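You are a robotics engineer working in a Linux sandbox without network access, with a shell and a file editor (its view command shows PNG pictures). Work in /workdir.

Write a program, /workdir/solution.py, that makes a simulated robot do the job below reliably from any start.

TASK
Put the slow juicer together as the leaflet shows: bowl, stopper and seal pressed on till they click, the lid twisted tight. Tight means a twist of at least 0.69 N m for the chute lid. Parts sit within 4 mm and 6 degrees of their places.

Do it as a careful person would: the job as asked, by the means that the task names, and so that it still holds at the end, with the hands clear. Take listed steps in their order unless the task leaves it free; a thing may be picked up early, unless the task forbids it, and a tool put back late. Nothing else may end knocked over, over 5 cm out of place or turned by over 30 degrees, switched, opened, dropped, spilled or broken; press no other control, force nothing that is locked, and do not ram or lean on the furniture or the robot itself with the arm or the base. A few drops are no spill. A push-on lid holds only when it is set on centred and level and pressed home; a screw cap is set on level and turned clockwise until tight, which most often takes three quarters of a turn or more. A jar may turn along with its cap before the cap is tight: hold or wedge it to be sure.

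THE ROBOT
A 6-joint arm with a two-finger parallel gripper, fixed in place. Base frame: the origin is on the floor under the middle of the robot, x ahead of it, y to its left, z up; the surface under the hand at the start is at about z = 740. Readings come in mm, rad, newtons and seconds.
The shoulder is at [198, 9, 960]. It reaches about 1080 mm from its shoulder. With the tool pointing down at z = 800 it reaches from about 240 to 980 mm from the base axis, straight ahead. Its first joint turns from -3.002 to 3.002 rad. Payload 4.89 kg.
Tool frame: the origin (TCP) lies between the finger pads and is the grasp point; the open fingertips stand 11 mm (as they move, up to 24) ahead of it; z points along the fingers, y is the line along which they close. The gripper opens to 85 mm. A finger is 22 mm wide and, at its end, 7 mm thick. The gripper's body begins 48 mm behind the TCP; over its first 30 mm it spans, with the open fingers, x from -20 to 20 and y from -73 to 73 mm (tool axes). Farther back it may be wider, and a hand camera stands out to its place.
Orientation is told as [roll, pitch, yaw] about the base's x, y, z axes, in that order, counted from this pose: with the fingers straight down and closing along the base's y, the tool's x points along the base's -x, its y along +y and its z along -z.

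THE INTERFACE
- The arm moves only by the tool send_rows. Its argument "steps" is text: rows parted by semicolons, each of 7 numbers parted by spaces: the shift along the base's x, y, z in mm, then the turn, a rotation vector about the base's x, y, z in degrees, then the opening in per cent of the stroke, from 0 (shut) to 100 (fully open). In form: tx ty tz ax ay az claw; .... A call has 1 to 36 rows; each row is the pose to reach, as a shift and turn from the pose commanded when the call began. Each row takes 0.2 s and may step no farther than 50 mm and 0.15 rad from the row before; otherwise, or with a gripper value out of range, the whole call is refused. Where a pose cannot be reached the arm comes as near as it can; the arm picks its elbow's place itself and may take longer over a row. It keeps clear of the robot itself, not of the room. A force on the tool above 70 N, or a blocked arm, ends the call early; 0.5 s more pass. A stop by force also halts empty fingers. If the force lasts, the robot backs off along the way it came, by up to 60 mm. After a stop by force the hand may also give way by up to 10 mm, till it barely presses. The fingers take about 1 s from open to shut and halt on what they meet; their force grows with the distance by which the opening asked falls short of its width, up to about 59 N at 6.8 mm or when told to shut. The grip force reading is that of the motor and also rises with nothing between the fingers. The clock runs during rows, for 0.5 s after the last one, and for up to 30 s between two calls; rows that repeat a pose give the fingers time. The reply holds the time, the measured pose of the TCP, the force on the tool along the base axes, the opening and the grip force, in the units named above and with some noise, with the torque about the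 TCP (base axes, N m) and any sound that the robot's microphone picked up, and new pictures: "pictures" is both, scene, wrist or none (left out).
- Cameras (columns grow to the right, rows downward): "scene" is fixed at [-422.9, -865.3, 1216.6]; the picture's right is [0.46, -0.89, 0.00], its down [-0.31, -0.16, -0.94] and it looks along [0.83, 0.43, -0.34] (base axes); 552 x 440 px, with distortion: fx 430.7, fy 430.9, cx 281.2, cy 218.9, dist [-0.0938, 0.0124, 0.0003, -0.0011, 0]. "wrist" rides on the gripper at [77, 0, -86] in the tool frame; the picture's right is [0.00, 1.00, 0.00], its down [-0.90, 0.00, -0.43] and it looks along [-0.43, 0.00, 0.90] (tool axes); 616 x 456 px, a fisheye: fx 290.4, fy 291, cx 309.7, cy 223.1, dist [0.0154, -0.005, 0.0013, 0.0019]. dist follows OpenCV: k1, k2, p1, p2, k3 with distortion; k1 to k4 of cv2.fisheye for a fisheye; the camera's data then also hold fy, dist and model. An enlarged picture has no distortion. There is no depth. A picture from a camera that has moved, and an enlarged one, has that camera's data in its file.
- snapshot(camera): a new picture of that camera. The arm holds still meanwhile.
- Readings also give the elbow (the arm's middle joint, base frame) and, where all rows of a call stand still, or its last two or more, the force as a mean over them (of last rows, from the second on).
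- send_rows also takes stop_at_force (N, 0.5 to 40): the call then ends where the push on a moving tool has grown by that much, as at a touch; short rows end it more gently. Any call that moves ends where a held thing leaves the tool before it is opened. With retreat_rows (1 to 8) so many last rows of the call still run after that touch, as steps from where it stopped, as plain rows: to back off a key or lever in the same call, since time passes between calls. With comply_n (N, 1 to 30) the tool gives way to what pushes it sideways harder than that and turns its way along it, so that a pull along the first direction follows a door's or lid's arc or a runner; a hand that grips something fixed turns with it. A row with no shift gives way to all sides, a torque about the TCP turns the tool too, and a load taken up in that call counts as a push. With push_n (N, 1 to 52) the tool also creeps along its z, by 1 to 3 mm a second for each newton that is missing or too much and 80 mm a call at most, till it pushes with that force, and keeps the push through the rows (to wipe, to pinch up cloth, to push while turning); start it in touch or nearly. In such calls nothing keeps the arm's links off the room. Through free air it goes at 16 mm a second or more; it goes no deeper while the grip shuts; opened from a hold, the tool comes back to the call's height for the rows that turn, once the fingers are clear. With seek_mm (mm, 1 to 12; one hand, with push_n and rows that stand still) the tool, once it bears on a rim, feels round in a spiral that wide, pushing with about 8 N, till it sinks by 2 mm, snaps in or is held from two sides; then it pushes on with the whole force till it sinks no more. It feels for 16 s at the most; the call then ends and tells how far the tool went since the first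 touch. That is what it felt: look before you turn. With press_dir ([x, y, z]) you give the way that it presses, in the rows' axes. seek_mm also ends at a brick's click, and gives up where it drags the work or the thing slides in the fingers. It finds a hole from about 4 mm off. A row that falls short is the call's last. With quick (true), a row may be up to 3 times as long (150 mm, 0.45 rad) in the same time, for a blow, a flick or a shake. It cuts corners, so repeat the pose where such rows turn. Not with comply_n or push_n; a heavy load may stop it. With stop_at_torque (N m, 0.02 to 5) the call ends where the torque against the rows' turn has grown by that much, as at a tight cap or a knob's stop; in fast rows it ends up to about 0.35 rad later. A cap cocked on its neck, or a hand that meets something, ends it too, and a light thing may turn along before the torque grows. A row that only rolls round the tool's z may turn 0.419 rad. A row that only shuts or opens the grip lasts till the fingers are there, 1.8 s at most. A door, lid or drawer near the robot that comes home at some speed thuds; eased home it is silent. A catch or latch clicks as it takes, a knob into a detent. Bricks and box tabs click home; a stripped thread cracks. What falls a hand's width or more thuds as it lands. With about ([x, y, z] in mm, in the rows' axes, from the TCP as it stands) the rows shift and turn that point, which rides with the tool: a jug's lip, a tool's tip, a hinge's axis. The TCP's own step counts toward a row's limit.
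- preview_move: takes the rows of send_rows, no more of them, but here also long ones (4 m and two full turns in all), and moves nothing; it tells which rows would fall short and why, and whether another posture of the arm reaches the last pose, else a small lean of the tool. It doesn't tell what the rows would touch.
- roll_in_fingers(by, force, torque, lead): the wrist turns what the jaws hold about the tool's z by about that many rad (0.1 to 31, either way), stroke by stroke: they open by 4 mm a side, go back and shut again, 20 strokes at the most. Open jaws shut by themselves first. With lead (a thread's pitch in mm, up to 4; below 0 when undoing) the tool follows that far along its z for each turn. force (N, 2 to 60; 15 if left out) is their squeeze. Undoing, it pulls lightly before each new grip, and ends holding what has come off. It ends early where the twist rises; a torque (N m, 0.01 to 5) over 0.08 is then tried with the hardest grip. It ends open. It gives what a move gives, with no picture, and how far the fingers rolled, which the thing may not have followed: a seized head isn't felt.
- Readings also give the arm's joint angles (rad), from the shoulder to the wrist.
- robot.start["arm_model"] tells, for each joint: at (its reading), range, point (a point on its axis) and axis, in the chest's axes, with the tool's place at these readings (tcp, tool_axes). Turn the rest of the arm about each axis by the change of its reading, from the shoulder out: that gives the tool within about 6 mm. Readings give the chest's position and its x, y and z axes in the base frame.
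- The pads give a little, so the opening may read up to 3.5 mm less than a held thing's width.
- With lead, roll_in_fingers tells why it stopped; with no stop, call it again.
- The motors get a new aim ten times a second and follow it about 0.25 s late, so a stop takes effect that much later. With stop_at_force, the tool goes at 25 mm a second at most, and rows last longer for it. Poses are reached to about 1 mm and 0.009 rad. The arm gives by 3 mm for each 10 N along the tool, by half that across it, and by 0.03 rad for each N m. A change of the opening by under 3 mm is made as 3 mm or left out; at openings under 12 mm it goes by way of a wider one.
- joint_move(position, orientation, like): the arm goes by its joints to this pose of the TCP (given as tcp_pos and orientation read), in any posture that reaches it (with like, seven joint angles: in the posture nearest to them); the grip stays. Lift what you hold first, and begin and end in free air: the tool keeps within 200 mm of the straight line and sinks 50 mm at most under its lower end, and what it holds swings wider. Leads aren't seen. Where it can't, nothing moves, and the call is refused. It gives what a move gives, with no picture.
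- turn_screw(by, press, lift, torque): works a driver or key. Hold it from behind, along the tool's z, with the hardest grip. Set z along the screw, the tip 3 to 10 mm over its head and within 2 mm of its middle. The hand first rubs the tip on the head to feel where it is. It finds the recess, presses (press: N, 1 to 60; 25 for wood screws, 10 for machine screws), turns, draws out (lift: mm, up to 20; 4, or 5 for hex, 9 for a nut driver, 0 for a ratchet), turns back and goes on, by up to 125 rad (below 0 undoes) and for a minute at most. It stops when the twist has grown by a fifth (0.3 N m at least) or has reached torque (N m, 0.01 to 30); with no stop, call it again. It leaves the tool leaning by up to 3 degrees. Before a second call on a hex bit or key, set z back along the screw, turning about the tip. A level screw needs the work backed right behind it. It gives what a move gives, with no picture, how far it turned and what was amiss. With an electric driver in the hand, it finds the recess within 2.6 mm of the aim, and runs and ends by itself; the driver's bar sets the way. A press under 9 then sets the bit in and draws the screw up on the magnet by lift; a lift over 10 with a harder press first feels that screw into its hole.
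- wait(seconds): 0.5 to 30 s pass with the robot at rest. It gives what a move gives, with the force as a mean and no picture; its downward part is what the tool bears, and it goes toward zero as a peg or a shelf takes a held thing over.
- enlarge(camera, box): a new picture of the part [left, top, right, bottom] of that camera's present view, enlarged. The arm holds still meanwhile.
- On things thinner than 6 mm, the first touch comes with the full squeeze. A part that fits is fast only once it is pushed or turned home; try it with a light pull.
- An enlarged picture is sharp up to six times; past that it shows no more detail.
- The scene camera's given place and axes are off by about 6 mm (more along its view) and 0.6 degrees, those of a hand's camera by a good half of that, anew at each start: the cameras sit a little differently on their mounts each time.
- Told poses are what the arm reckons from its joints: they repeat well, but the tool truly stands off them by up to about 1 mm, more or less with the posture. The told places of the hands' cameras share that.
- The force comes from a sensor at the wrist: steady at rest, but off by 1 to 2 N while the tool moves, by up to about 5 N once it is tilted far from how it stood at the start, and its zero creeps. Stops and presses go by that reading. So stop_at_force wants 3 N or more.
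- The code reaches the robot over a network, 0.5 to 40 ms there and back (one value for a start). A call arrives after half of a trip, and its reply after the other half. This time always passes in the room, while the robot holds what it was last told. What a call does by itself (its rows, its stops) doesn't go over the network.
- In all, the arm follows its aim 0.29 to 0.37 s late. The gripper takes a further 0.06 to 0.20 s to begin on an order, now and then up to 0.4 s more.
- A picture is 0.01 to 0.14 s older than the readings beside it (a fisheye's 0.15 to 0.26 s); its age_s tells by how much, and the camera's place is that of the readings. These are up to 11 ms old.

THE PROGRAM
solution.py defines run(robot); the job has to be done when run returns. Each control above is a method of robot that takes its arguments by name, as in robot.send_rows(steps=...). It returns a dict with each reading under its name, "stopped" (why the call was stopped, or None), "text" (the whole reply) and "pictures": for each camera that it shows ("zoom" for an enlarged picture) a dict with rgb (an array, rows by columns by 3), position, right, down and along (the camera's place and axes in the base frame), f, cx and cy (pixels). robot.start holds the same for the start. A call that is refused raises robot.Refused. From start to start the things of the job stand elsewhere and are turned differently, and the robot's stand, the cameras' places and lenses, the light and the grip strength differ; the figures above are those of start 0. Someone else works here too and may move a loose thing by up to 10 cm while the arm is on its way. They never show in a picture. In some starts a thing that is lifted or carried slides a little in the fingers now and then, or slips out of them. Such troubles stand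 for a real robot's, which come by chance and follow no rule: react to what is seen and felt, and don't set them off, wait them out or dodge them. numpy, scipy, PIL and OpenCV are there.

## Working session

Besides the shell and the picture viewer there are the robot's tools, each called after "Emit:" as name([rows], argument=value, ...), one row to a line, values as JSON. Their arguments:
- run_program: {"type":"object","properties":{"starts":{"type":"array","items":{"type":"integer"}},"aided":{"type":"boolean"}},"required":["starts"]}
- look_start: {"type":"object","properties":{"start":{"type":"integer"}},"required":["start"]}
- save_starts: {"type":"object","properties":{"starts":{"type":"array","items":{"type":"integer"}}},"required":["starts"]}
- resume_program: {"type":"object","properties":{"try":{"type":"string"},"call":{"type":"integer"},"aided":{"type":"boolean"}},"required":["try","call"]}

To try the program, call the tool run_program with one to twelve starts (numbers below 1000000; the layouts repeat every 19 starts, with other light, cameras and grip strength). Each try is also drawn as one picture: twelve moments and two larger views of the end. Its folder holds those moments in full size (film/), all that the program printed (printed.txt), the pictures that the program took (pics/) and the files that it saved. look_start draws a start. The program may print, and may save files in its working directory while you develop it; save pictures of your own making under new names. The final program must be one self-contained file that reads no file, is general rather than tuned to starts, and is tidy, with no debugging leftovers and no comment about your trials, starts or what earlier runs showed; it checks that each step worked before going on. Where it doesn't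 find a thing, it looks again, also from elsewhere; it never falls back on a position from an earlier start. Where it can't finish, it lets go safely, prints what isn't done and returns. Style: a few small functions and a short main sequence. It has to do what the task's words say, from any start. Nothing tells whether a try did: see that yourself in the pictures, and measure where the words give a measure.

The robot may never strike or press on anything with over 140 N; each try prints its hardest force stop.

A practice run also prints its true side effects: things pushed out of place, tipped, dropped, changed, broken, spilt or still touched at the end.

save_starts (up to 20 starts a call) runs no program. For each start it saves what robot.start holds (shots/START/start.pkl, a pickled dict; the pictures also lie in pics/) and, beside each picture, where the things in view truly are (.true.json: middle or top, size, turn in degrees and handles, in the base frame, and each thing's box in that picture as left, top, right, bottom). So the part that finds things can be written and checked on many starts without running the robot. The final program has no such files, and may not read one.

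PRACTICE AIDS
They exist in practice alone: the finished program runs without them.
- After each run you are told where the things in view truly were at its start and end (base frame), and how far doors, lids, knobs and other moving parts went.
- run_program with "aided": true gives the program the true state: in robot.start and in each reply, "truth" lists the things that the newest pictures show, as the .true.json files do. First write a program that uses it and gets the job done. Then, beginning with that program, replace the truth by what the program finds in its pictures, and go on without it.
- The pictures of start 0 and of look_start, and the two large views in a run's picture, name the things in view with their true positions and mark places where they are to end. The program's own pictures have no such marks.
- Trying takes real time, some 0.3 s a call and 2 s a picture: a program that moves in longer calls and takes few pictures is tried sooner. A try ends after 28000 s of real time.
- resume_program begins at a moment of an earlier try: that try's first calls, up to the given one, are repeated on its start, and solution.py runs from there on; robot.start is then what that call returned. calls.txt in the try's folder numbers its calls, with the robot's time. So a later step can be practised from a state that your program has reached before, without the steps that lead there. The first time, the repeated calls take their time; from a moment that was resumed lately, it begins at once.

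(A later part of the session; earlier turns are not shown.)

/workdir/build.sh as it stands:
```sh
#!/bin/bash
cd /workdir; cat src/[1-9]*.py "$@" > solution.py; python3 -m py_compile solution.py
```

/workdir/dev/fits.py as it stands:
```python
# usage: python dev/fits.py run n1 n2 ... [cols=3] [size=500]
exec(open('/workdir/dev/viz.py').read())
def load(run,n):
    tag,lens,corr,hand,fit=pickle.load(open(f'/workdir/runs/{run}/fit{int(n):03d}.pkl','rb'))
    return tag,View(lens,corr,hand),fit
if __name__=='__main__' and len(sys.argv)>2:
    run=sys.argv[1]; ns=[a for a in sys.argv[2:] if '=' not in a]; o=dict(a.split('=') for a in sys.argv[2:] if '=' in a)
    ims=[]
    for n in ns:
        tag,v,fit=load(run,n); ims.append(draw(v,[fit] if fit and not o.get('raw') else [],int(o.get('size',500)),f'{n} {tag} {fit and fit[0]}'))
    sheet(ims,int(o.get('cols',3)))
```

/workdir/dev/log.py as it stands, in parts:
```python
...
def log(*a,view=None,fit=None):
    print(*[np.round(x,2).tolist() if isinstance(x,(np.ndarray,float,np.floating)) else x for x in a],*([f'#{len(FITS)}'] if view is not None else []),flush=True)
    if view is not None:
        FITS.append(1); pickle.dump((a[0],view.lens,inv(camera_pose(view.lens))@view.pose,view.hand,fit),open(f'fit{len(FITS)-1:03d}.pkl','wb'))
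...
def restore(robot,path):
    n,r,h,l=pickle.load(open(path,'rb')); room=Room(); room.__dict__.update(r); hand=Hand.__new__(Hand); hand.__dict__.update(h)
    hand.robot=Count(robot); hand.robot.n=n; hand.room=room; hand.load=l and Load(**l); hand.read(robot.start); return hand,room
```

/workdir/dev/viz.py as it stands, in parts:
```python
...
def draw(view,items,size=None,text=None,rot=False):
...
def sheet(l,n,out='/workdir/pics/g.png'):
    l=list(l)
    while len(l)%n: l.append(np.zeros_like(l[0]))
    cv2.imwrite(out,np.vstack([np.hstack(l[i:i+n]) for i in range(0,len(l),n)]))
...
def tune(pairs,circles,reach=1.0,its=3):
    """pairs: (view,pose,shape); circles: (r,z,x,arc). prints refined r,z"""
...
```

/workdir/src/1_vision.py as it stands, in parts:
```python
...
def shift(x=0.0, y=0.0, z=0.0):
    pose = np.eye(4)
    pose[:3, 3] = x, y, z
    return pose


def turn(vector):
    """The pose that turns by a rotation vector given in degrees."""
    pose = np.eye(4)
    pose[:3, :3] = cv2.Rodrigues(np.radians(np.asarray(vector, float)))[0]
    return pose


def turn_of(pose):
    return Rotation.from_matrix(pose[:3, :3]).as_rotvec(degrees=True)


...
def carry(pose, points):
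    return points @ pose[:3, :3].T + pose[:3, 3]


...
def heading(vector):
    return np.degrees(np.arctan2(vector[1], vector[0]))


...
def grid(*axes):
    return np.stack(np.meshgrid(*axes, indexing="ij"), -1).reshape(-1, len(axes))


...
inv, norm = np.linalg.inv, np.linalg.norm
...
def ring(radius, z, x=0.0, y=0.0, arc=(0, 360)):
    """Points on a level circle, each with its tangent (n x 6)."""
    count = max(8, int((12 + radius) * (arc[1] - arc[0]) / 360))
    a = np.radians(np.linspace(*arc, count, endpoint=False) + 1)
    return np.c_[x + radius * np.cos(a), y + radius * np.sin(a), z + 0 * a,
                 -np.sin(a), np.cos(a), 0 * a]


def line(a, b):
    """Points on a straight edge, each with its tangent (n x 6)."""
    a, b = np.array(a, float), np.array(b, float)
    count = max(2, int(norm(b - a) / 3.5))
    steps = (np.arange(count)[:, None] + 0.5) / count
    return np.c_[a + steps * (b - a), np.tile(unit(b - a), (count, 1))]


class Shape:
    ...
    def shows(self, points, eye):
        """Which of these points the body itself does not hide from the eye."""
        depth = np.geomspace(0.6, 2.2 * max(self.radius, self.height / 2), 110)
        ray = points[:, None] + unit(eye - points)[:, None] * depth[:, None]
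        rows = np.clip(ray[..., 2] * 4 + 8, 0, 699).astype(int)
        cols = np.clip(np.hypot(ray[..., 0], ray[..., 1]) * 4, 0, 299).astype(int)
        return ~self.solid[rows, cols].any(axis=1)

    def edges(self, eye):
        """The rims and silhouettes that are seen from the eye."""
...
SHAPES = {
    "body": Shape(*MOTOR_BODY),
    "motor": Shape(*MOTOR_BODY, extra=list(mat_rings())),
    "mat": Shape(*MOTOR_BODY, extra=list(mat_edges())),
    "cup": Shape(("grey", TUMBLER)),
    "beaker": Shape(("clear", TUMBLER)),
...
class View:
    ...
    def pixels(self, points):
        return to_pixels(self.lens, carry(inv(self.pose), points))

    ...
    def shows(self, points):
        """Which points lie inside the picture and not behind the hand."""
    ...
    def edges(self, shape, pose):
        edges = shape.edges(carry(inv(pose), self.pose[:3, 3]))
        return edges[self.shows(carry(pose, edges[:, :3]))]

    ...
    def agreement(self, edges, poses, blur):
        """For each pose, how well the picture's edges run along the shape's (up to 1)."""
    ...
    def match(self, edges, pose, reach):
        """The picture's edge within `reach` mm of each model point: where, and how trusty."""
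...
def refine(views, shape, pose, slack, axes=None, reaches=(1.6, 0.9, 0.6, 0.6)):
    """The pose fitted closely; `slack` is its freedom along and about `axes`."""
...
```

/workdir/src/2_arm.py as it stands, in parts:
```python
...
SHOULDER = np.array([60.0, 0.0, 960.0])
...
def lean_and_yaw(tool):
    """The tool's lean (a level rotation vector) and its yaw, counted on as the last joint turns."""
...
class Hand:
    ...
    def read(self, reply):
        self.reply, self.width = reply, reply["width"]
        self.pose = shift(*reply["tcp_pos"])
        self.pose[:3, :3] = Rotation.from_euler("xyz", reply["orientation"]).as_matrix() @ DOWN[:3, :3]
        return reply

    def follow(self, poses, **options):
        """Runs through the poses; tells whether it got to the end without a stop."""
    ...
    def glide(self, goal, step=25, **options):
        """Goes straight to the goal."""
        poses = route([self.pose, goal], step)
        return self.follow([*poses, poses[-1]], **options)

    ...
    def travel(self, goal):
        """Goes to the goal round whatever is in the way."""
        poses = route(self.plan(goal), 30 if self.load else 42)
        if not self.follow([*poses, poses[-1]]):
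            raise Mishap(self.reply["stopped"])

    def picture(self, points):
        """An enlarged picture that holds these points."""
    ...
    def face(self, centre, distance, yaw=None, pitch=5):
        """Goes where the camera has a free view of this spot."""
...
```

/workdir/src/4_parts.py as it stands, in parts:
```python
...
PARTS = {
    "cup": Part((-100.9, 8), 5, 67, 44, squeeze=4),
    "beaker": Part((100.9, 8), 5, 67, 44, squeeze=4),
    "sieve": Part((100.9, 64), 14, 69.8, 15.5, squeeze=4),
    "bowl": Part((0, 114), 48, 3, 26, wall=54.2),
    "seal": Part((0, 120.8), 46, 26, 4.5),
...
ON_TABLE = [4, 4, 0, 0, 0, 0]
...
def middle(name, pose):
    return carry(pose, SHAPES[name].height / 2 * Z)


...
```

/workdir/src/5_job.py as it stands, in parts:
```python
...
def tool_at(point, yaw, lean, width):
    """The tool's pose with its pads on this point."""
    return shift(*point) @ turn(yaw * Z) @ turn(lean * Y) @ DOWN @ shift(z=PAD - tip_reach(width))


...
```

View /workdir/pics/g.png

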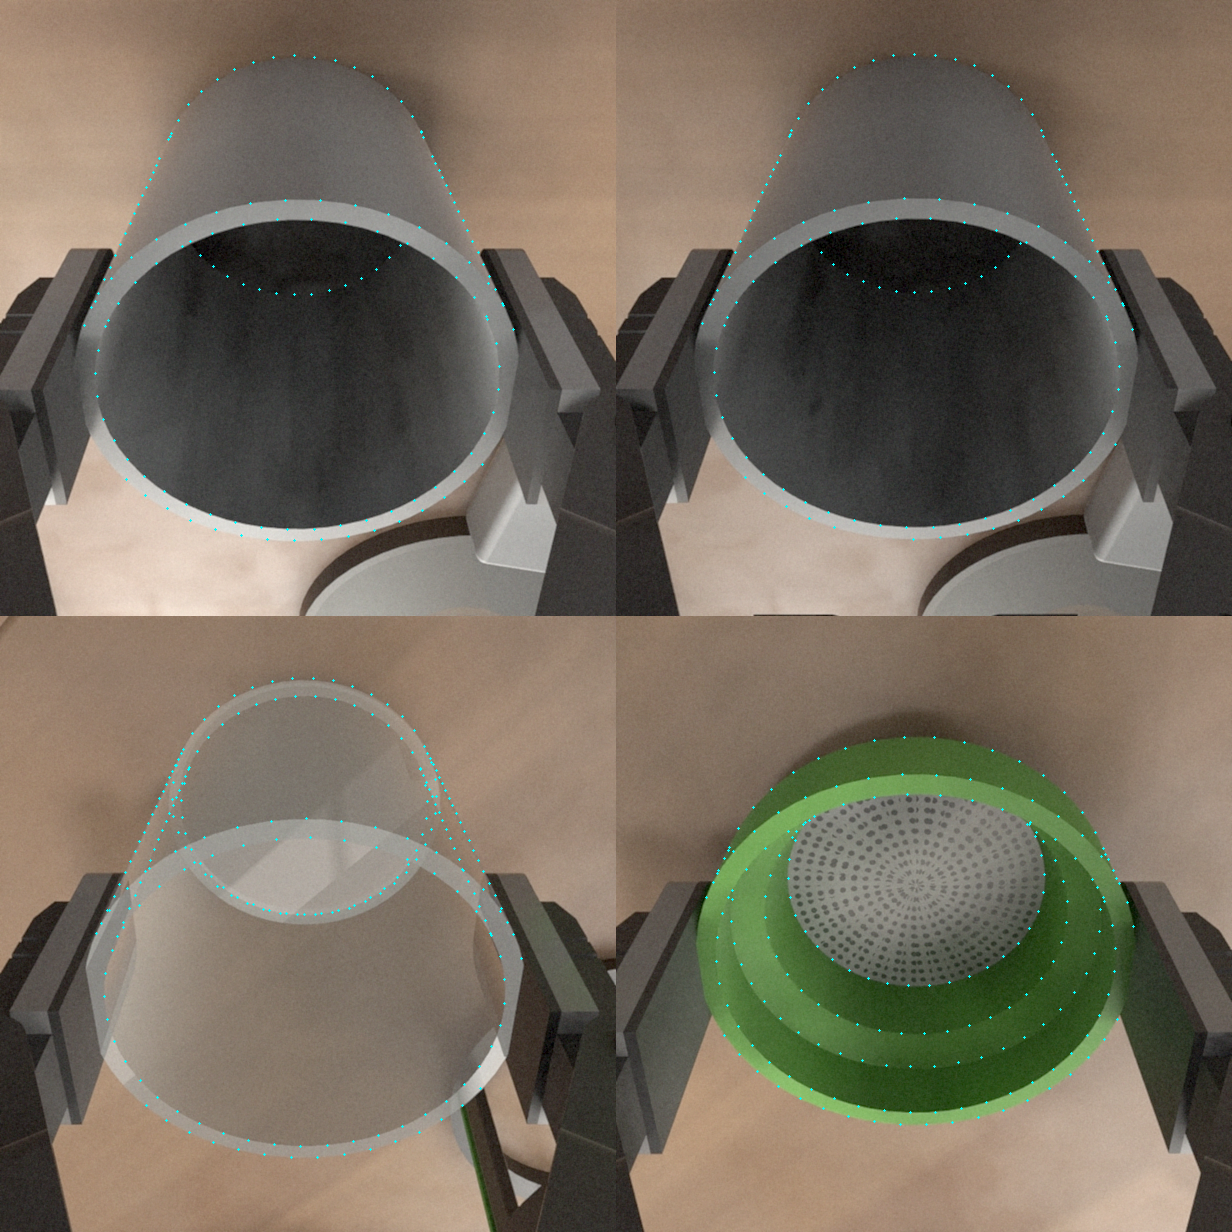

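```bash
cd /workdir && cat > /tmp/t1.py <<'EOF'
exec(open('/workdir/dev/fits.py').read().split("if __name__")[0])
for run,a,b in (('014_start2',1,2),('013_start2',1,2),('013_start2',6,7),('013_start2',11,12)):
    _,v0,(name,p0)=load(run,a); _,v,(name,p1)=load(run,b); sh=SHAPES[name]
    q=refine([v],sh,p0,ON_TABLE)
    print(name,'before, tool then',np.round(carry(inv(v0.hand[0]),middle(name,p0)),2),'before, tool at grip',np.round(carry(inv(v.hand[0]),middle(name,p0)),2),'after',np.round(carry(inv(v.hand[0]),middle(name,q)),2),np.round(lean_and_yaw(v.hand[0]),2))
EOF
python /tmp/t1.py
cat > dev/e4.py <<'EOF'
def run(robot):
    hand,room=restore(robot,'/workdir/runs/013_start2/ck_survey.pkl')
    rng=np.random.default_rng(0)
    base=tool_at(carry(room.motor,np.array([0,0,260.])),-120,0,30)
    hand.travel(base)
    def err(g): return np.r_[hand.pose[:3,3]-g[:3,3],turn_of(hand.pose@inv(g))]
    for k in range(6):
        g=shift(*rng.uniform(-30,30,3))@base@turn(rng.uniform(-20,20)*Z)
        hand.glide(g); log('glide',err(g))
        hand.follow([g]*2); log('   fix',err(g))
        hand.follow([g]*2); log('   fix',err(g))
        hand.follow([g]*2); log('   fix',err(g))
        hand.follow([hand.pose]*5); log('   wait',err(g))
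EOF
./build.sh dev/log.py dev/e4.py
```

```text
cup before, tool then [ 0.68  0.28 26.64] before, tool at grip [-0.08  1.19 27.03] after [-0.04 -0.51 27.02] [  0.3   -0.11 -45.03]
cup before, tool then [ 0.99  0.68 26.93] before, tool at grip [ 0.65  0.77 25.84] after [ 1.04 -0.43 25.84] [ 1.0e-01 -3.0e-02 -4.5e+01]
beaker before, tool then [ 1.32 -0.18 26.2 ] before, tool at grip [ 1.34 -0.12 26.48] after [ 1.35 -0.43 26.48] [ 2.000e-02 -2.600e-01 -8.981e+01]
sieve before, tool then [ 1.03 -0.49 18.48] before, tool at grip [ 0.8   0.82 17.76] after [ 0.93 -0.46 17.76] [-1.200e-01 -6.000e-02 -9.022e+01]
```

Emit:
resume_program(try="013_start2", call=28)

```text
start 2: the program ran to its end; ended at 118 s after 31 calls; force stops 0; side effects: none; picture: runs/015_start2/film.png
truly, at the start (base frame, mm): juice beaker middle [171.0, -641.0, 775.0], turned 93.0 degrees; pulp cup middle [539.0, -252.0, 775.0], turned -158.0 degrees; froth sieve middle [266.0, -562.0, 754.0], turned -54.0 degrees; wiper frame middle [268.0, -738.0, 770.0], turned -13.0 degrees; strainer basket middle [437.0, -795.0, 776.0], turned -38.0 degrees; auger middle [476.0, -358.0, 770.0], turned -97.0 degrees; hopper middle [659.0, -614.0, 762.0], turned 95.0 degrees; pusher middle [580.0, -710.0, 785.0], turned 63.0 degrees; juicer bowl middle [703.0, -339.0, 766.0], turned -59.0 degrees; spout stopper middle [317.0, -442.0, 754.0], turned 47.0 degrees; shaft seal middle [393.0, -411.0, 747.0], turned -3.0 degrees; chute lid middle [891.0, -522.0, 789.0], turned -10.0 degrees; juicer motor middle [502.0, -544.0, 821.0], turned -135.0 degrees
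truly, at the end (base frame, mm): juice beaker middle [171.0, -641.0, 775.0], turned 93.0 degrees; pulp cup middle [539.0, -252.0, 775.0], turned -158.0 degrees; froth sieve middle [266.0, -562.0, 754.0], turned -54.0 degrees; wiper frame middle [268.0, -738.0, 770.0], turned -13.0 degrees; strainer basket middle [437.0, -795.0, 776.0], turned -38.0 degrees; auger middle [476.0, -358.0, 770.0], turned -97.0 degrees; hopper middle [659.0, -614.0, 762.0], turned 95.0 degrees; pusher middle [580.0, -710.0, 785.0], turned 63.0 degrees; juicer bowl middle [703.0, -339.0, 766.0], turned -59.0 degrees; spout stopper middle [317.0, -442.0, 754.0], turned 47.0 degrees; shaft seal middle [393.0, -411.0, 747.0], turned -3.0 degrees; chute lid middle [891.0, -522.0, 789.0], turned -10.0 degrees; juicer motor middle [502.0, -544.0, 821.0], turned -135.0 degrees; leaflet middle [671.0, -855.0, 873.0], turned -135.0 degrees
glide [-0.46, -0.5, 0.12, -0.07, 0.25, -0.35]
   fix [0.34, 0.0, 0.22, 0.12, -0.31, 0.16]
   fix [0.34, 0.0, 0.22, -0.07, 0.25, 0.16]
   fix [0.34, 0.0, -0.58, 0.12, -0.31, 0.16]
   wait [0.24, 0.0, -0.68, 0.14, -0.2, 0.16]
glide [-0.34, 0.02, -0.02, -0.06, -0.25, 0.09]
   fix [-0.24, -0.08, 0.08, -0.22, 0.18, -0.42]
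   fix [-0.14, -0.28, 0.28, 0.42, -0.12, 0.09]
   fix [0.36, 1.12, 0.18, -0.22, 0.18, 0.09]
   wait [0.36, 1.02, 0.18, -0.22, 0.18, 0.09]
glide [0.04, -0.32, -0.37, -0.09, 0.13, -0.1]
   fix [0.04, 0.18, 0.33, -0.09, 0.13, -0.1]
   fix [-0.06, 0.08, 0.33, 0.1, -0.42, 0.41]
   fix [0.14, 0.08, -0.37, -0.09, 0.13, -0.1]
   wait [0.14, 0.08, -0.37, -0.09, 0.13, -0.1]
glide [-0.99, -0.43, 0.0, -0.08, 0.14, -0.29]
   fix [1.01, 0.47, 0.0, 0.08, -0.32, 0.23]
   fix [-0.79, -0.63, 0.1, 0.36, 0.19, -0.29]
   fix [0.01, -0.13, 0.1, -0.11, 0.03, 0.23]
   wait [-0.09, -0.13, 0.1, -0.11, 0.03, 0.23]
glide [0.76, 0.1, -0.5, -0.1, 0.05, 0.02]
   fix [-0.44, -0.3, 0.7, -0.1, 0.05, 0.08]
   fix [0.66, 0.1, -0.3, -0.1, 0.05, 0.08]
   fix [-0.44, -0.3, -0.2, -0.1, 0.05, 0.08]
   wait [-0.44, -0.3, -0.2, -0.1, 0.05, 0.08]
glide [-0.25, 0.73, 0.14, 0.35, -0.4, 0.01]
   fix [0.15, -0.07, 0.14, 0.07, 0.09, -0.05]
   fix [0.15, -0.07, 0.24, 0.07, 0.09, -0.05]
   fix [0.15, -0.07, 0.14, 0.07, 0.09, -0.05]
   wait [0.15, -0.07, 0.14, 0.07, 0.09, -0.05]
```

```bash
cd /workdir && cat > dev/e4.py <<'EOF'
def run(robot):
    hand,room=restore(robot,'/workdir/runs/013_start2/ck_survey.pkl')
    for name in PARTS:
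        sh=SHAPES[name]; P=room.parts[name]; c=middle(name,P); y0=heading(c-SHOULDER)
        for dy,pitch in ((0,5),(0,-30),(70,-10),(-70,-10),(140,0)):
            try: hand.face(c,130+sh.radius,y0+dy,pitch)
            except Mishap as e: print(e); continue
            v=hand.picture(carry(P,(sh.hull-sh.height/2*Z)*1.15+sh.height/2*Z))
            log('view',name,lean_and_yaw(hand.pose),view=v,fit=(name,P))
EOF
./build.sh dev/log.py dev/e4.py
```

```text
(no output)
```

Emit:
resume_program(try="013_start2", call=28)

```text
start 2: the program ran to its end; ended at 457 s after 134 calls; force stops 0; side effects: none; picture: runs/016_start2/film.png
truly, at the start (base frame, mm): juice beaker middle [171.0, -641.0, 775.0], turned 93.0 degrees; pulp cup middle [539.0, -252.0, 775.0], turned -158.0 degrees; froth sieve middle [266.0, -562.0, 754.0], turned -54.0 degrees; wiper frame middle [268.0, -738.0, 770.0], turned -13.0 degrees; strainer basket middle [437.0, -795.0, 776.0], turned -38.0 degrees; auger middle [476.0, -358.0, 770.0], turned -97.0 degrees; hopper middle [659.0, -614.0, 762.0], turned 95.0 degrees; pusher middle [580.0, -710.0, 785.0], turned 63.0 degrees; juicer bowl middle [703.0, -339.0, 766.0], turned -59.0 degrees; spout stopper middle [317.0, -442.0, 754.0], turned 47.0 degrees; shaft seal middle [393.0, -411.0, 747.0], turned -3.0 degrees; chute lid middle [891.0, -522.0, 789.0], turned -10.0 degrees; juicer motor middle [502.0, -544.0, 821.0], turned -135.0 degrees
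truly, at the end (base frame, mm): juice beaker middle [171.0, -641.0, 775.0], turned 93.0 degrees; pulp cup middle [539.0, -252.0, 775.0], turned -158.0 degrees; froth sieve middle [266.0, -562.0, 754.0], turned -54.0 degrees; wiper frame middle [268.0, -738.0, 770.0], turned -13.0 degrees; strainer basket middle [437.0, -795.0, 776.0], turned -38.0 degrees; auger middle [476.0, -358.0, 770.0], turned -97.0 degrees; hopper middle [659.0, -614.0, 762.0], turned 95.0 degrees; pusher middle [580.0, -710.0, 785.0], turned 63.0 degrees; juicer bowl middle [703.0, -339.0, 766.0], turned -59.0 degrees; spout stopper middle [317.0, -442.0, 754.0], turned 47.0 degrees; shaft seal middle [393.0, -411.0, 747.0], turned -3.0 degrees; chute lid middle [891.0, -522.0, 789.0], turned -10.0 degrees; juicer motor middle [502.0, -544.0, 821.0], turned -135.0 degrees; leaflet middle [671.0, -855.0, 873.0], turned -135.0 degrees
view cup [2.37, 4.45, -28.07] #0
view cup [-16.4, -31.12, -27.79] #1
view cup [9.97, -11.38, 42.08] #2
view cup [-14.65, 1.95, -97.57] #3
view cup [4.94, 1.85, 111.78] #4
view beaker [5.06, 1.0, -80.09] #5
view beaker [-34.38, -5.94, -80.45] #6
view beaker [-2.63, -14.95, -10.41] #7
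view beaker [-7.16, 12.93, -150.14] #8
view beaker [4.54, -2.34, 59.54] #9
view sieve [4.58, 1.81, -69.78] #10
view sieve [-32.77, -11.99, -70.23] #11
view sieve [-0.23, -15.01, -0.03] #12
view sieve [-9.72, 11.44, -140.07] #13
view sieve [4.72, -1.6, 70.02] #14
view bowl [4.77, 1.8, -68.02] #15
view bowl [-16.7, -30.77, -27.91] #16
view bowl [10.23, -10.99, 42.53] #17
view bowl [-5.07, 0.54, -97.97] #18
view bowl [0.57, 5.07, -187.71] #19
view seal [-3.89, -3.12, -51.28] #20
view seal [-27.47, -21.7, -51.12] #21
view seal [5.08, -14.13, 18.72] #22
view seal [-13.0, 7.74, -120.78] #23
view seal [3.7, -3.25, 48.7] #24
view stopper [4.22, 2.43, -60.1] #25
view stopper [-30.43, -17.08, -60.11] #26
view stopper [2.65, -14.6, 9.65] #27
view stopper [-11.67, 9.71, -129.77] #28
view stopper [4.83, -0.98, 79.81] #29
view frame [4.82, 1.26, -74.03] #30
view frame [-33.87, -9.31, -74.46] #31
view frame [-0.94, -14.87, -4.27] #32
view frame [-8.53, 12.21, -144.63] #33
view frame [4.86, -2.19, 65.72] #34
view basket [2.75, -4.09, -144.79] #35
view basket [-31.91, -15.08, -64.46] #36
view basket [1.45, -14.94, 5.11] #37
view basket [-10.38, 10.44, -134.72] #38
view basket [5.15, -1.38, 75.0] #39
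view auger [3.35, 3.47, -40.63] #40
view auger [-22.52, -26.36, -40.51] #41
view auger [7.11, -13.48, 29.28] #42
view auger [-13.91, 5.02, -110.94] #43
view auger [5.05, -0.72, 79.31] #44
view lid [1.87, -14.9, -172.2] #45
view lid [-18.34, -29.69, -32.11] #46
view lid [-0.89, -25.19, -2.27] #47
view lid [-9.68, -23.16, -22.07] #48
view lid [-3.13, -14.8, -192.56] #49
view hopper [4.91, -1.37, -105.6] #50
view hopper [-17.85, -17.48, -45.61] #51
view hopper [6.2, -13.67, 24.41] #52
view hopper [-13.37, 6.3, -115.67] #53
view hopper [4.8, 0.36, 94.31] #54
view pusher [3.76, -3.61, -133.79] #55
view pusher [-20.63, -14.68, -54.08] #56
view pusher [4.27, -14.39, 16.12] #57
view pusher [-12.21, 8.34, -123.89] #58
view pusher [4.86, -0.33, 86.12] #59
```

```bash
cd /workdir && cat > /tmp/t2.py <<'EOF'
exec(open('/workdir/dev/fits.py').read().split("if __name__")[0])
names=sys.argv[1:]; ims=[]
for k,name in enumerate(PARTS):
    if name not in names: continue
    sh=SHAPES[name]; pairs=[]
    L=[load('016_start2',5*k+j) for j in range(5)]
    P=L[0][2][1]; up=shift(*P[:3,3])
    P=refine([l[1] for l in L],sh,P,[4,4,0,0,0,2],up,reaches=(2,1.5,1,.7))
    for _,v,_ in L:
        p=refine([v],sh,P,[4,4,0,0,0,1],up); f=refine([v],sh,p,[1,1,1,.5,.5,0],up)
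        print(name,np.round(p[:2,3]-P[:2,3],2),np.round(v.agreement(v.edges(sh,p),p[None],0)[0],2),'free',np.round(f[:3,3]-p[:3,3],2),np.round(turn_of(f@inv(p)),2))
        pairs.append((v,p,sh)); ims.append(draw(v,[(name,p)],400))
    cs=sorted({tuple(a) for a,b in sh.walls if a[0]>0},key=lambda c:(c[1],c[0]))
    print('\n'.join('   '+s for s in tune(pairs,[(r,z,0,(0,360)) for r,z in cs],1.4,4)))
sheet(ims,5)
EOF
python /tmp/t2.py bowl lid stopper
```

```text
bowl [-0.3  -0.03] 0.56 free [-0.01 -0.05  0.07] [0.81 0.11 0.  ]
bowl [ 0.12 -0.16] 0.5 free [-0.19  0.09  0.14] [ 0.18  0.1  -0.  ]
bowl [ 0.26 -0.04] 0.66 free [ 0.14  0.08 -0.43] [ 0.04 -0.65  0.  ]
bowl [-0.21  0.01] 0.61 free [0.02 0.03 0.24] [ 0.12  0.11 -0.  ]
bowl [0.05 0.24] 0.62 free [ 0.04 -0.06  0.15] [ 0.46 -0.03 -0.  ]
   (20.0,0.0)->(20.13,0.55) n112 t0.51 e0.03
   (55.9,0.0)->(55.69,-1.20) n45 t0.41 e0.01
   (20.0,6.0)->(20.04,5.92) n160 t0.65 e0.04
   (52.9,6.0)->(52.88,5.98) n320 t0.54 e0.03
   (55.9,6.0)->(55.92,6.06) n335 t0.53 e0.02
   (52.9,52.0)->(53.74,51.02) n320 t0.36 e0.01
   (55.9,52.0)->(55.21,51.12) n335 t0.49 e0.04
stopper [-0.02  0.18] 0.47 free [ 0.04 -0.03  0.15] [ 0.13  0.12 -0.  ]
stopper [-0.26  0.48] 0.64 free [ 0.13 -0.22 -0.27] [0.2 0.1 0. ]
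stopper [-0.27 -0.12] 0.5 free [-0.03 -0.03  0.1 ] [ 0.02  0.12 -0.  ]
stopper [0.38 0.41] 0.5 free [ 0.03 -0.02  0.03] [0.08 0.1  0.  ]
stopper [-0.05 -0.35] 0.52 free [-0.02 -0.18  0.42] [ 0.28 -0.01  0.  ]
   (5.2,0.0)->(4.98,0.13) n85 t0.65 e0.02
   (6.4,2.0)->(6.53,2.39) n85 t0.52 e0.02
   (6.4,14.0)->(6.49,13.97) n46 t0.61 e0.02
   (10.9,14.0)->(10.94,14.02) n96 t0.86 e0.02
   (10.9,28.0)->(10.91,26.46) n48 t0.74 e0.02
lid [0.26 0.22] 0.46 free [ 0.   -0.08 -0.9 ] [-0.06 -0.01 -0.  ]
lid [ 0.15 -0.09] 0.5 free [ 0.02 -0.05 -0.23] [ 0.08  0.17 -0.  ]
lid [0.01 0.07] 0.47 free [ 0.17  0.   -0.34] [ 0.    0.08 -0.  ]
lid [-0.21 -0.13] 0.47 free [ 0.08 -0.1  -0.34] [-0.02  0.14 -0.  ]
lid [0.14 0.12] 0.44 free [-0.07 -0.06 -1.02] [-0.05  0.08  0.  ]
   (57.0,0.0)->(56.59,0.73) n277 t0.31 e0.01
   (60.2,0.0)->(60.25,0.01) n76 t0.67 e0.03
   (57.0,7.5)->(57.20,6.34) n345 t0.06 e0.00
   (60.2,7.5)->(60.12,7.34) n360 t0.26 e0.01
   (60.2,40.0)->(59.93,39.96) n360 t0.53 e0.02
   (19.0,41.0)->(18.94,39.95) n155 t0.47 e0.02
   (57.0,41.0)->(56.62,39.91) n345 t0.25 e0.01
   (22.0,44.0)->(21.98,44.04) n170 t0.35 e0.01
   (58.0,44.0)->(57.93,44.04) n350 t0.41 e0.01
   (19.0,97.0)->(18.90,96.92) n155 t0.41 e0.02
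   (22.0,97.0)->(22.03,95.55) n170 t0.34 e0.02
```

View /workdir/pics/g.png

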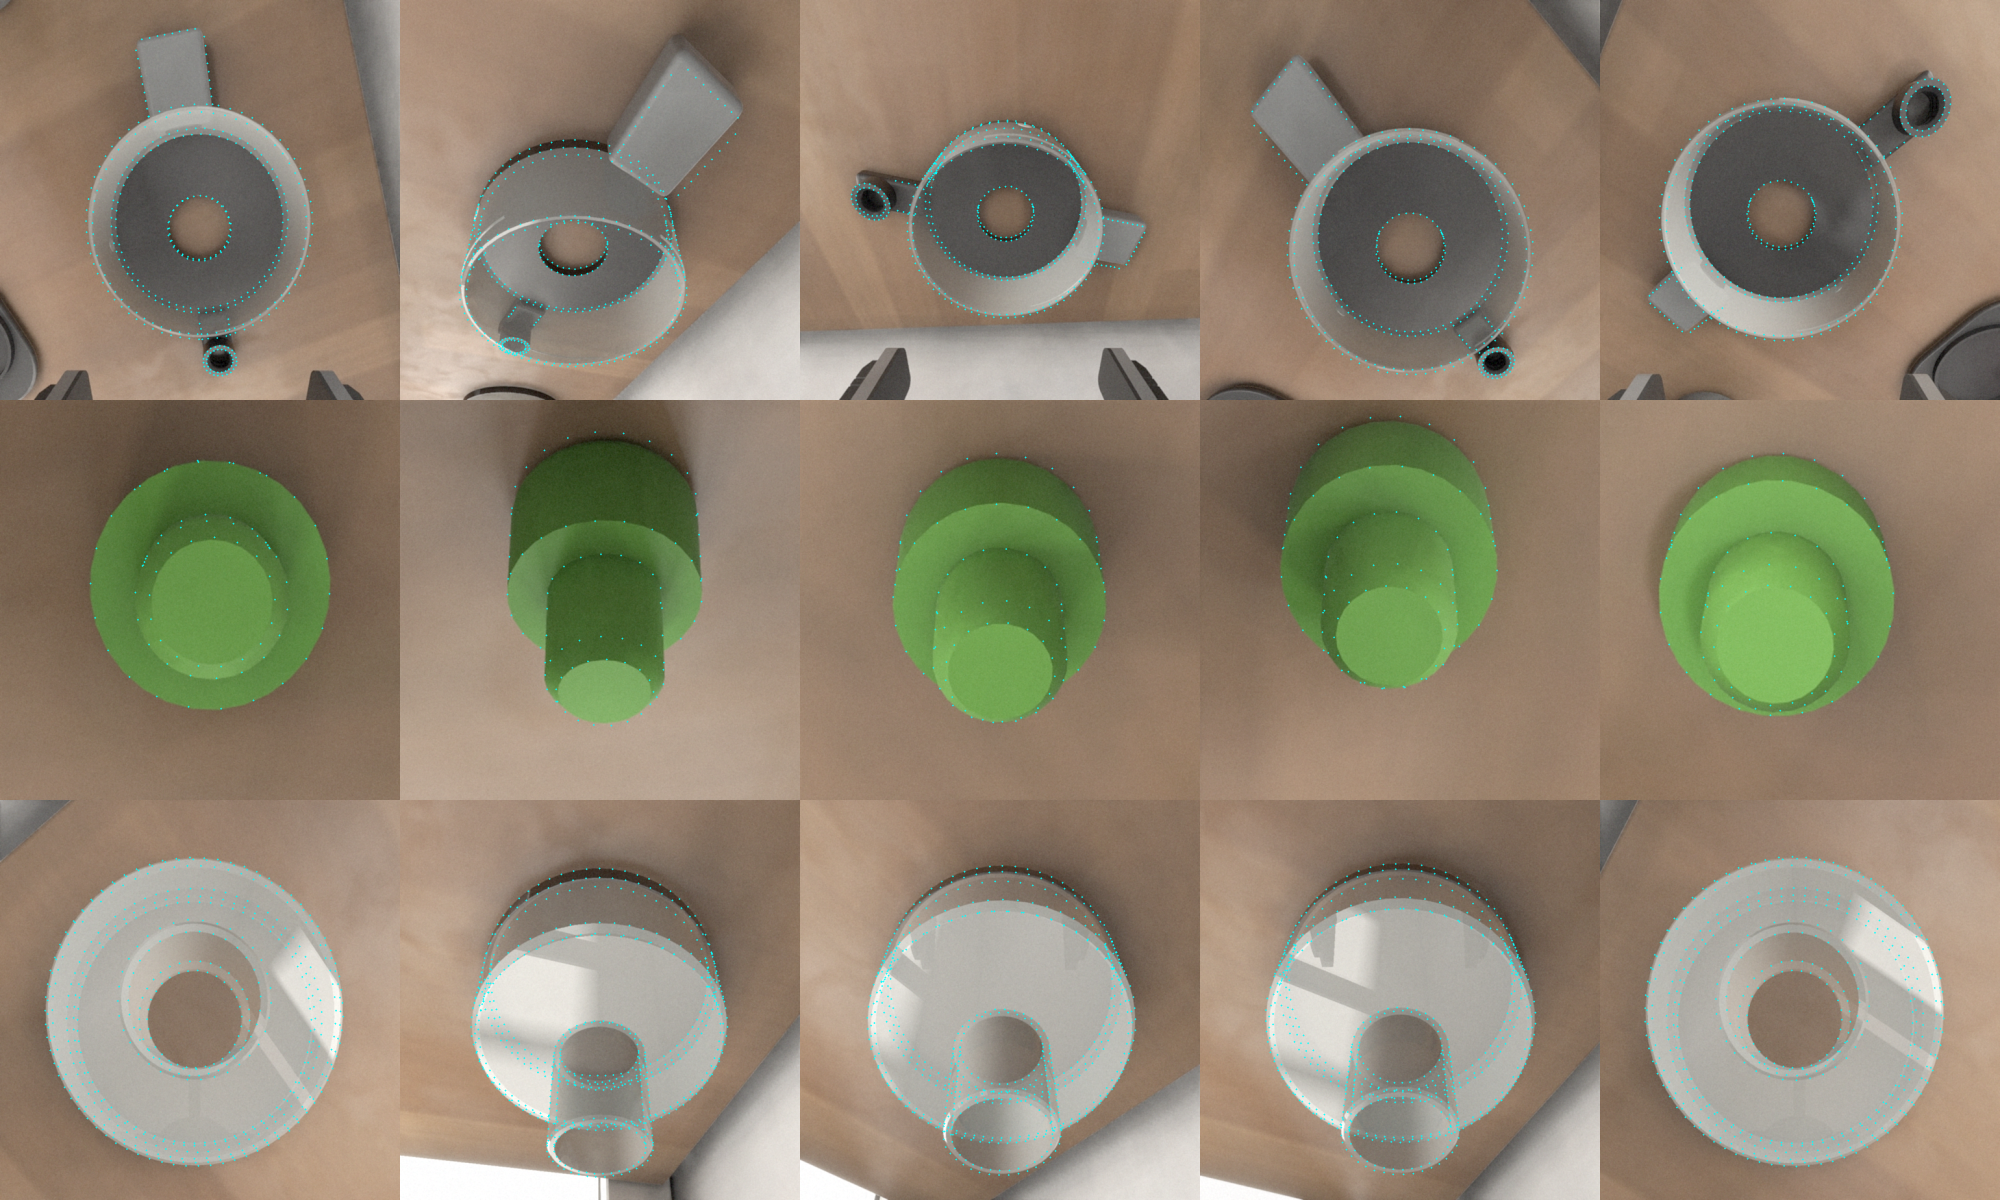

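```bash
cd /workdir && cat > /tmp/t3.py <<'EOF'
exec(open('/workdir/dev/fits.py').read().split("if __name__")[0])
L=[load('016_start2',15+j) for j in range(5)]; P=L[0][2][1]; sh=SHAPES['bowl']; up=shift(*P[:3,3])
P=refine([l[1] for l in L],sh.round,P,ON_TABLE,up)
print(heading(P[:3,0]))
# orthographic rectified crops at several heights
def ortho(v,P,z,x0,x1,y0,y1,s=8):
    g=grid(np.arange(y1,y0,-1/s),np.arange(x0,x1,1/s)); pts=np.c_[g[:,1],g[:,0],0*g[:,0]+z]
    px=v.pixels(carry(P,pts)).reshape(int((y1-y0)*s),-1,2).astype(np.float32)
    im=cv2.remap((255*(v.lens['rgb']/255.)**.6).astype(np.uint8)[:,:,::-1],px,None,cv2.INTER_CUBIC)
    for x in range(int(np.ceil(x0/5))*5,x1,5):
        for y in range(int(np.ceil(y0/5))*5,y1,5): cv2.circle(im,(int((x-x0)*s),int((y1-y)*s)),1 if x%10 or y%10 else 2,(0,255,255),-1)
    return im
ims=[]
for z,box in ((26,(-100,-50,-25,25)),(26,(52,102,-25,25))):
    for _,v,_ in L:
        p=refine([v],sh.round,P,ON_TABLE); ims.append(ortho(v,p,z,*box))
sheet(ims,5)
EOF
python /tmp/t3.py
```

```text
-58.74961875195568
```

View /workdir/pics/g.png

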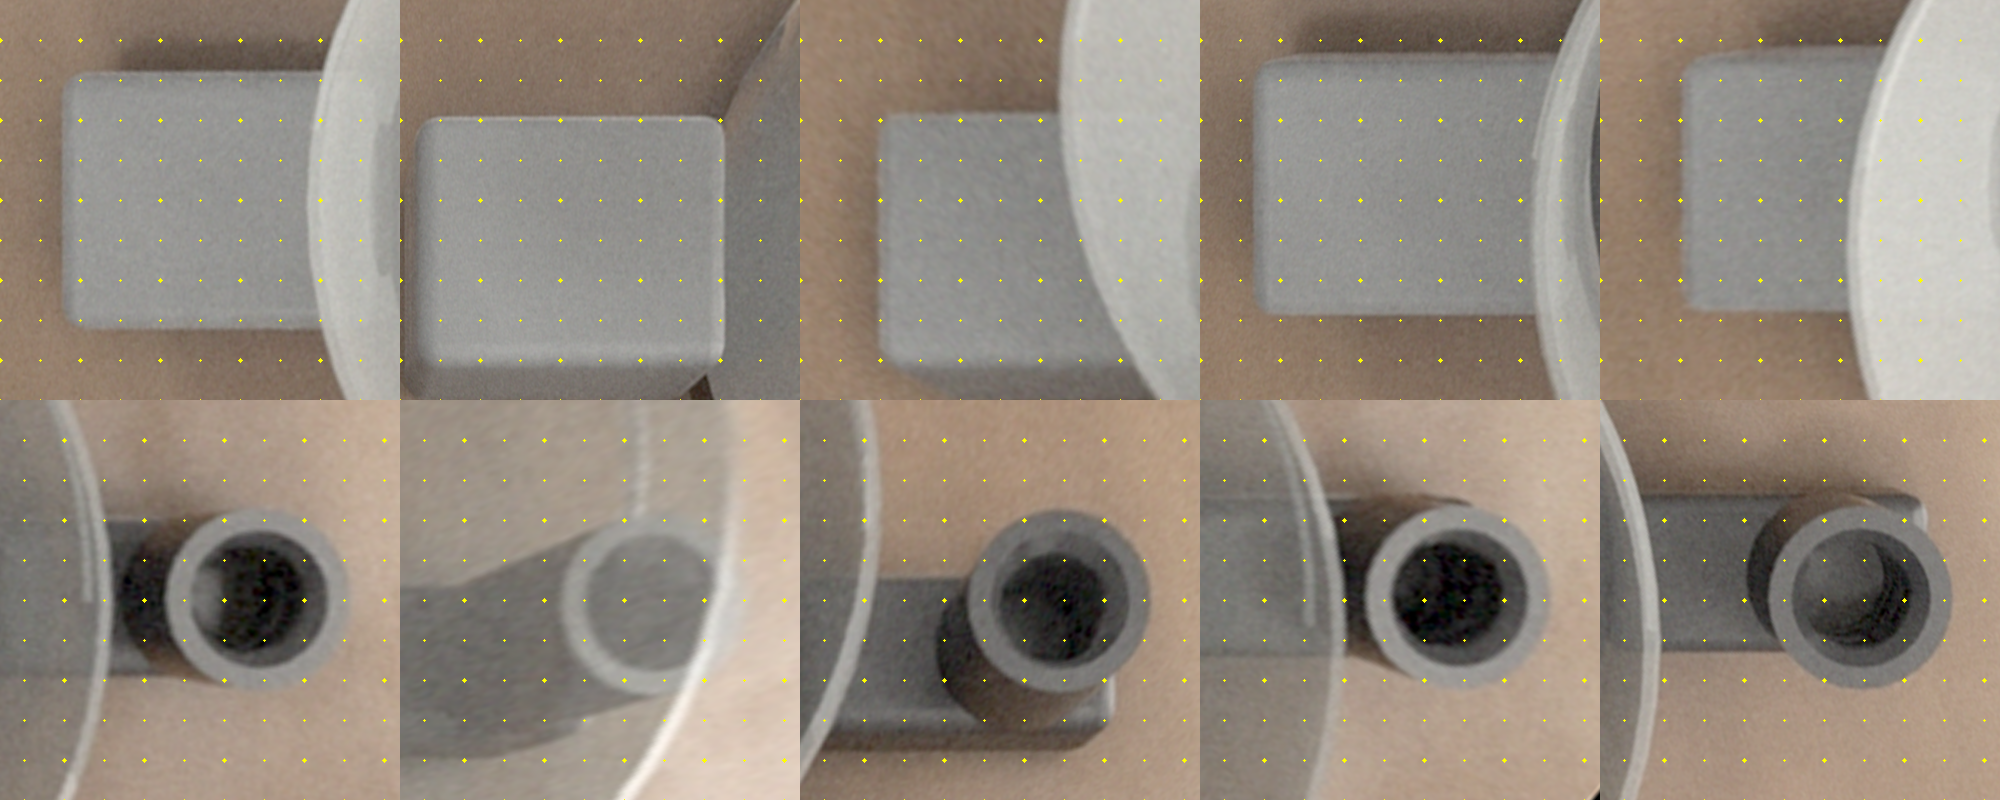

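```bash
cd /workdir && cat > /tmp/t3.py <<'EOF'
exec(open('/workdir/dev/fits.py').read().split("if __name__")[0])
L=[load('016_start2',15+j) for j in range(5)]; P=L[0][2][1]; sh=SHAPES['bowl']; up=shift(*P[:3,3])
P=refine([l[1] for l in L],sh.round,P,ON_TABLE,up)
ps=[refine([l[1]],sh.round,P,ON_TABLE) for l in L]
def mk(q):
    zc,hw,xe,xs,zs,ro,ri,zp,hp,yaw=q
    e=[ring(ro,zs,xs),ring(ri,zs,xs),line((xe,-13,zc),(xe,13,zc))]
    for s in (1,-1): e+=[line((-91,s*hw,zc),(-60,s*hw,zc)),line((60,s*hp,zp),(76,s*hp,zp))]
    return np.vstack(e)
q=np.array([20,16,-94,84.3,26,11.3,8.5,10,10,0.])
for reach in (2,1.5,1,.8,.6):
    obs=[]
    for (_,v,_),p in zip(L,ps):
        e=mk(q); pp=p@turn(q[-1]*Z); ok=sh.shows(e[:,:3],carry(inv(pp),v.pose[:3,3]))&v.shows(carry(pp,e[:,:3]))
        obs.append((v,p,ok,*v.match(e[ok],pp,reach)))
    n=len(mk(q))
    def f(x):
        e=mk(x)
        if len(e)!=n: return np.full(sum(o[2].sum() for o in obs),9.)
        return np.concatenate([((v.pixels(carry(p@turn(x[-1]*Z),e[ok,:3]))-fd)*w).sum(1) for v,p,ok,fd,w in obs])
    q=least_squares(f,q,loss='cauchy',f_scale=.3).x; print(np.round(q,2))
EOF
python /tmp/t3.py; python /tmp/t2.py cup beaker sieve seal frame basket auger hopper pusher | grep -v free;  python /tmp/t2.py frame basket auger >/dev/null
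```

```text
[ 16.71  16.37 -96.08  84.72  25.34  11.47   8.54   8.92  10.74   0.13]
[ 16.43  16.44 -96.26  84.73  25.32  11.47   8.56   8.64  10.84   0.15]
[ 16.39  16.43 -96.3   84.73  25.32  11.46   8.55   8.65  10.84   0.15]
[ 16.34  16.45 -96.31  84.73  25.31  11.47   8.56   8.62  10.85   0.14]
[ 16.31  16.46 -96.34  84.72  25.31  11.46   8.55   8.6   10.85   0.14]
   (32.8,0.0)->(32.69,1.52) n60 t0.39 e0.01
   (29.8,4.0)->(29.67,4.45) n119 t0.54 e0.02
   (30.8,70.0)->(30.67,69.90) n210 t0.52 e0.01
   (33.7,70.0)->(33.76,69.88) n225 t0.45 e0.01
   (32.8,0.0)->(32.78,4.30) n220 t0.60 e0.03
   (29.8,4.0)->(29.68,4.48) n205 t0.47 e0.02
   (30.8,70.0)->(30.69,69.85) n210 t0.42 e0.01
   (33.7,70.0)->(33.75,69.88) n225 t0.51 e0.02
   (27.0,0.0)->(26.87,0.08) n9 t0.24 e0.01
   (24.5,3.0)->(24.49,3.03) n151 t0.82 e0.02
   (26.8,14.0)->(26.79,13.86) n176 t0.55 e0.01
   (34.9,14.0)->(34.78,13.96) n64 t0.49 e0.01
   (31.8,17.5)->(31.75,17.90) n154 t0.47 e0.01
   (31.8,28.0)->(31.74,27.80) n215 t0.65 e0.01
   (34.9,28.0)->(34.82,27.87) n230 t0.66 e0.02
   (7.0,0.0)->(7.18,2.53) n35 t0.83 e0.03
   (24.0,0.0)->(23.74,-0.20) n65 t0.53 e0.02
   (13.0,3.0)->(12.96,2.93) n54 t0.57 e0.01
   (24.0,3.0)->(23.89,2.90) n175 t0.89 e0.02
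   (7.0,14.0)->(7.08,13.82) n95 t0.86 e0.01
   (13.0,14.0)->(12.95,13.80) n125 t0.71 e0.01
   (43.7,0.0)->(43.60,0.32) n211 t0.67 e0.03
   (51.6,0.0)->(51.12,-0.04) n60 t0.18 e0.00
   (43.7,6.0)->(43.63,5.96) n244 t0.69 e0.04
   (51.6,6.0)->(51.43,6.05) n280 t0.64 e0.03
   (47.3,52.0)->(46.14,52.04) n239 t0.61 e0.03
   (51.6,52.0)->(51.41,51.89) n60 t0.44 e0.02
   (47.3,60.0)->(47.10,59.70) n295 t0.52 e0.03
   (51.6,60.0)->(51.42,59.73) n315 t0.54 e0.03
   (24.9,0.0)->(24.54,2.39) n105 t0.39 e0.02
   (35.4,0.0)->(34.62,0.10) n35 t0.41 e0.01
   (24.9,5.0)->(24.44,5.63) n151 t0.39 e0.03
   (32.7,5.0)->(32.70,5.53) n160 t0.63 e0.03
   (35.4,5.0)->(35.34,4.06) n29 t0.71 e0.06
   (41.6,57.0)->(41.47,56.31) n199 t0.56 e0.03
   (44.7,57.0)->(44.56,56.31) n67 t0.41 e0.02
   (41.6,73.0)->(41.50,72.95) n265 t0.53 e0.02
   (44.7,73.0)->(44.59,72.92) n280 t0.41 e0.02
   (26.0,0.0)->(26.35,1.35) n113 t0.18 e0.00
   (6.9,44.4)->(6.91,44.43) n44 t0.34 e0.01
   (13.9,44.4)->(13.86,44.40) n113 t0.37 e0.01
   (6.9,59.6)->(6.55,59.49) n90 t0.23 e0.00
   (23.0,0.0)->(22.93,1.20) n47 t0.42 e0.02
   (19.0,14.0)->(19.19,16.21) n117 t0.61 e0.03
   (19.0,16.3)->(19.21,16.15) n155 t0.63 e0.03
   (25.0,16.3)->(24.83,16.17) n185 t0.69 e0.03
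   (42.7,34.3)->(42.60,34.27) n211 t0.61 e0.03
   (45.8,34.3)->(45.61,34.01) n56 t0.43 e0.03
   (42.7,44.0)->(42.54,43.93) n270 t0.61 e0.03
   (45.8,44.0)->(45.66,43.97) n285 t0.55 e0.03
   (18.0,0.0)->(17.71,1.93) n42 t0.35 e0.03
   (23.4,50.0)->(23.32,49.90) n58 t0.39 e0.02
   (11.0,54.0)->(10.94,53.81) n41 t0.43 e0.01
   (23.4,54.0)->(23.35,53.75) n138 t0.48 e0.02
   (13.8,78.0)->(13.90,79.56) n44 t0.26 e0.01
   (13.8,88.0)->(13.72,87.45) n125 t0.29 e0.01
```

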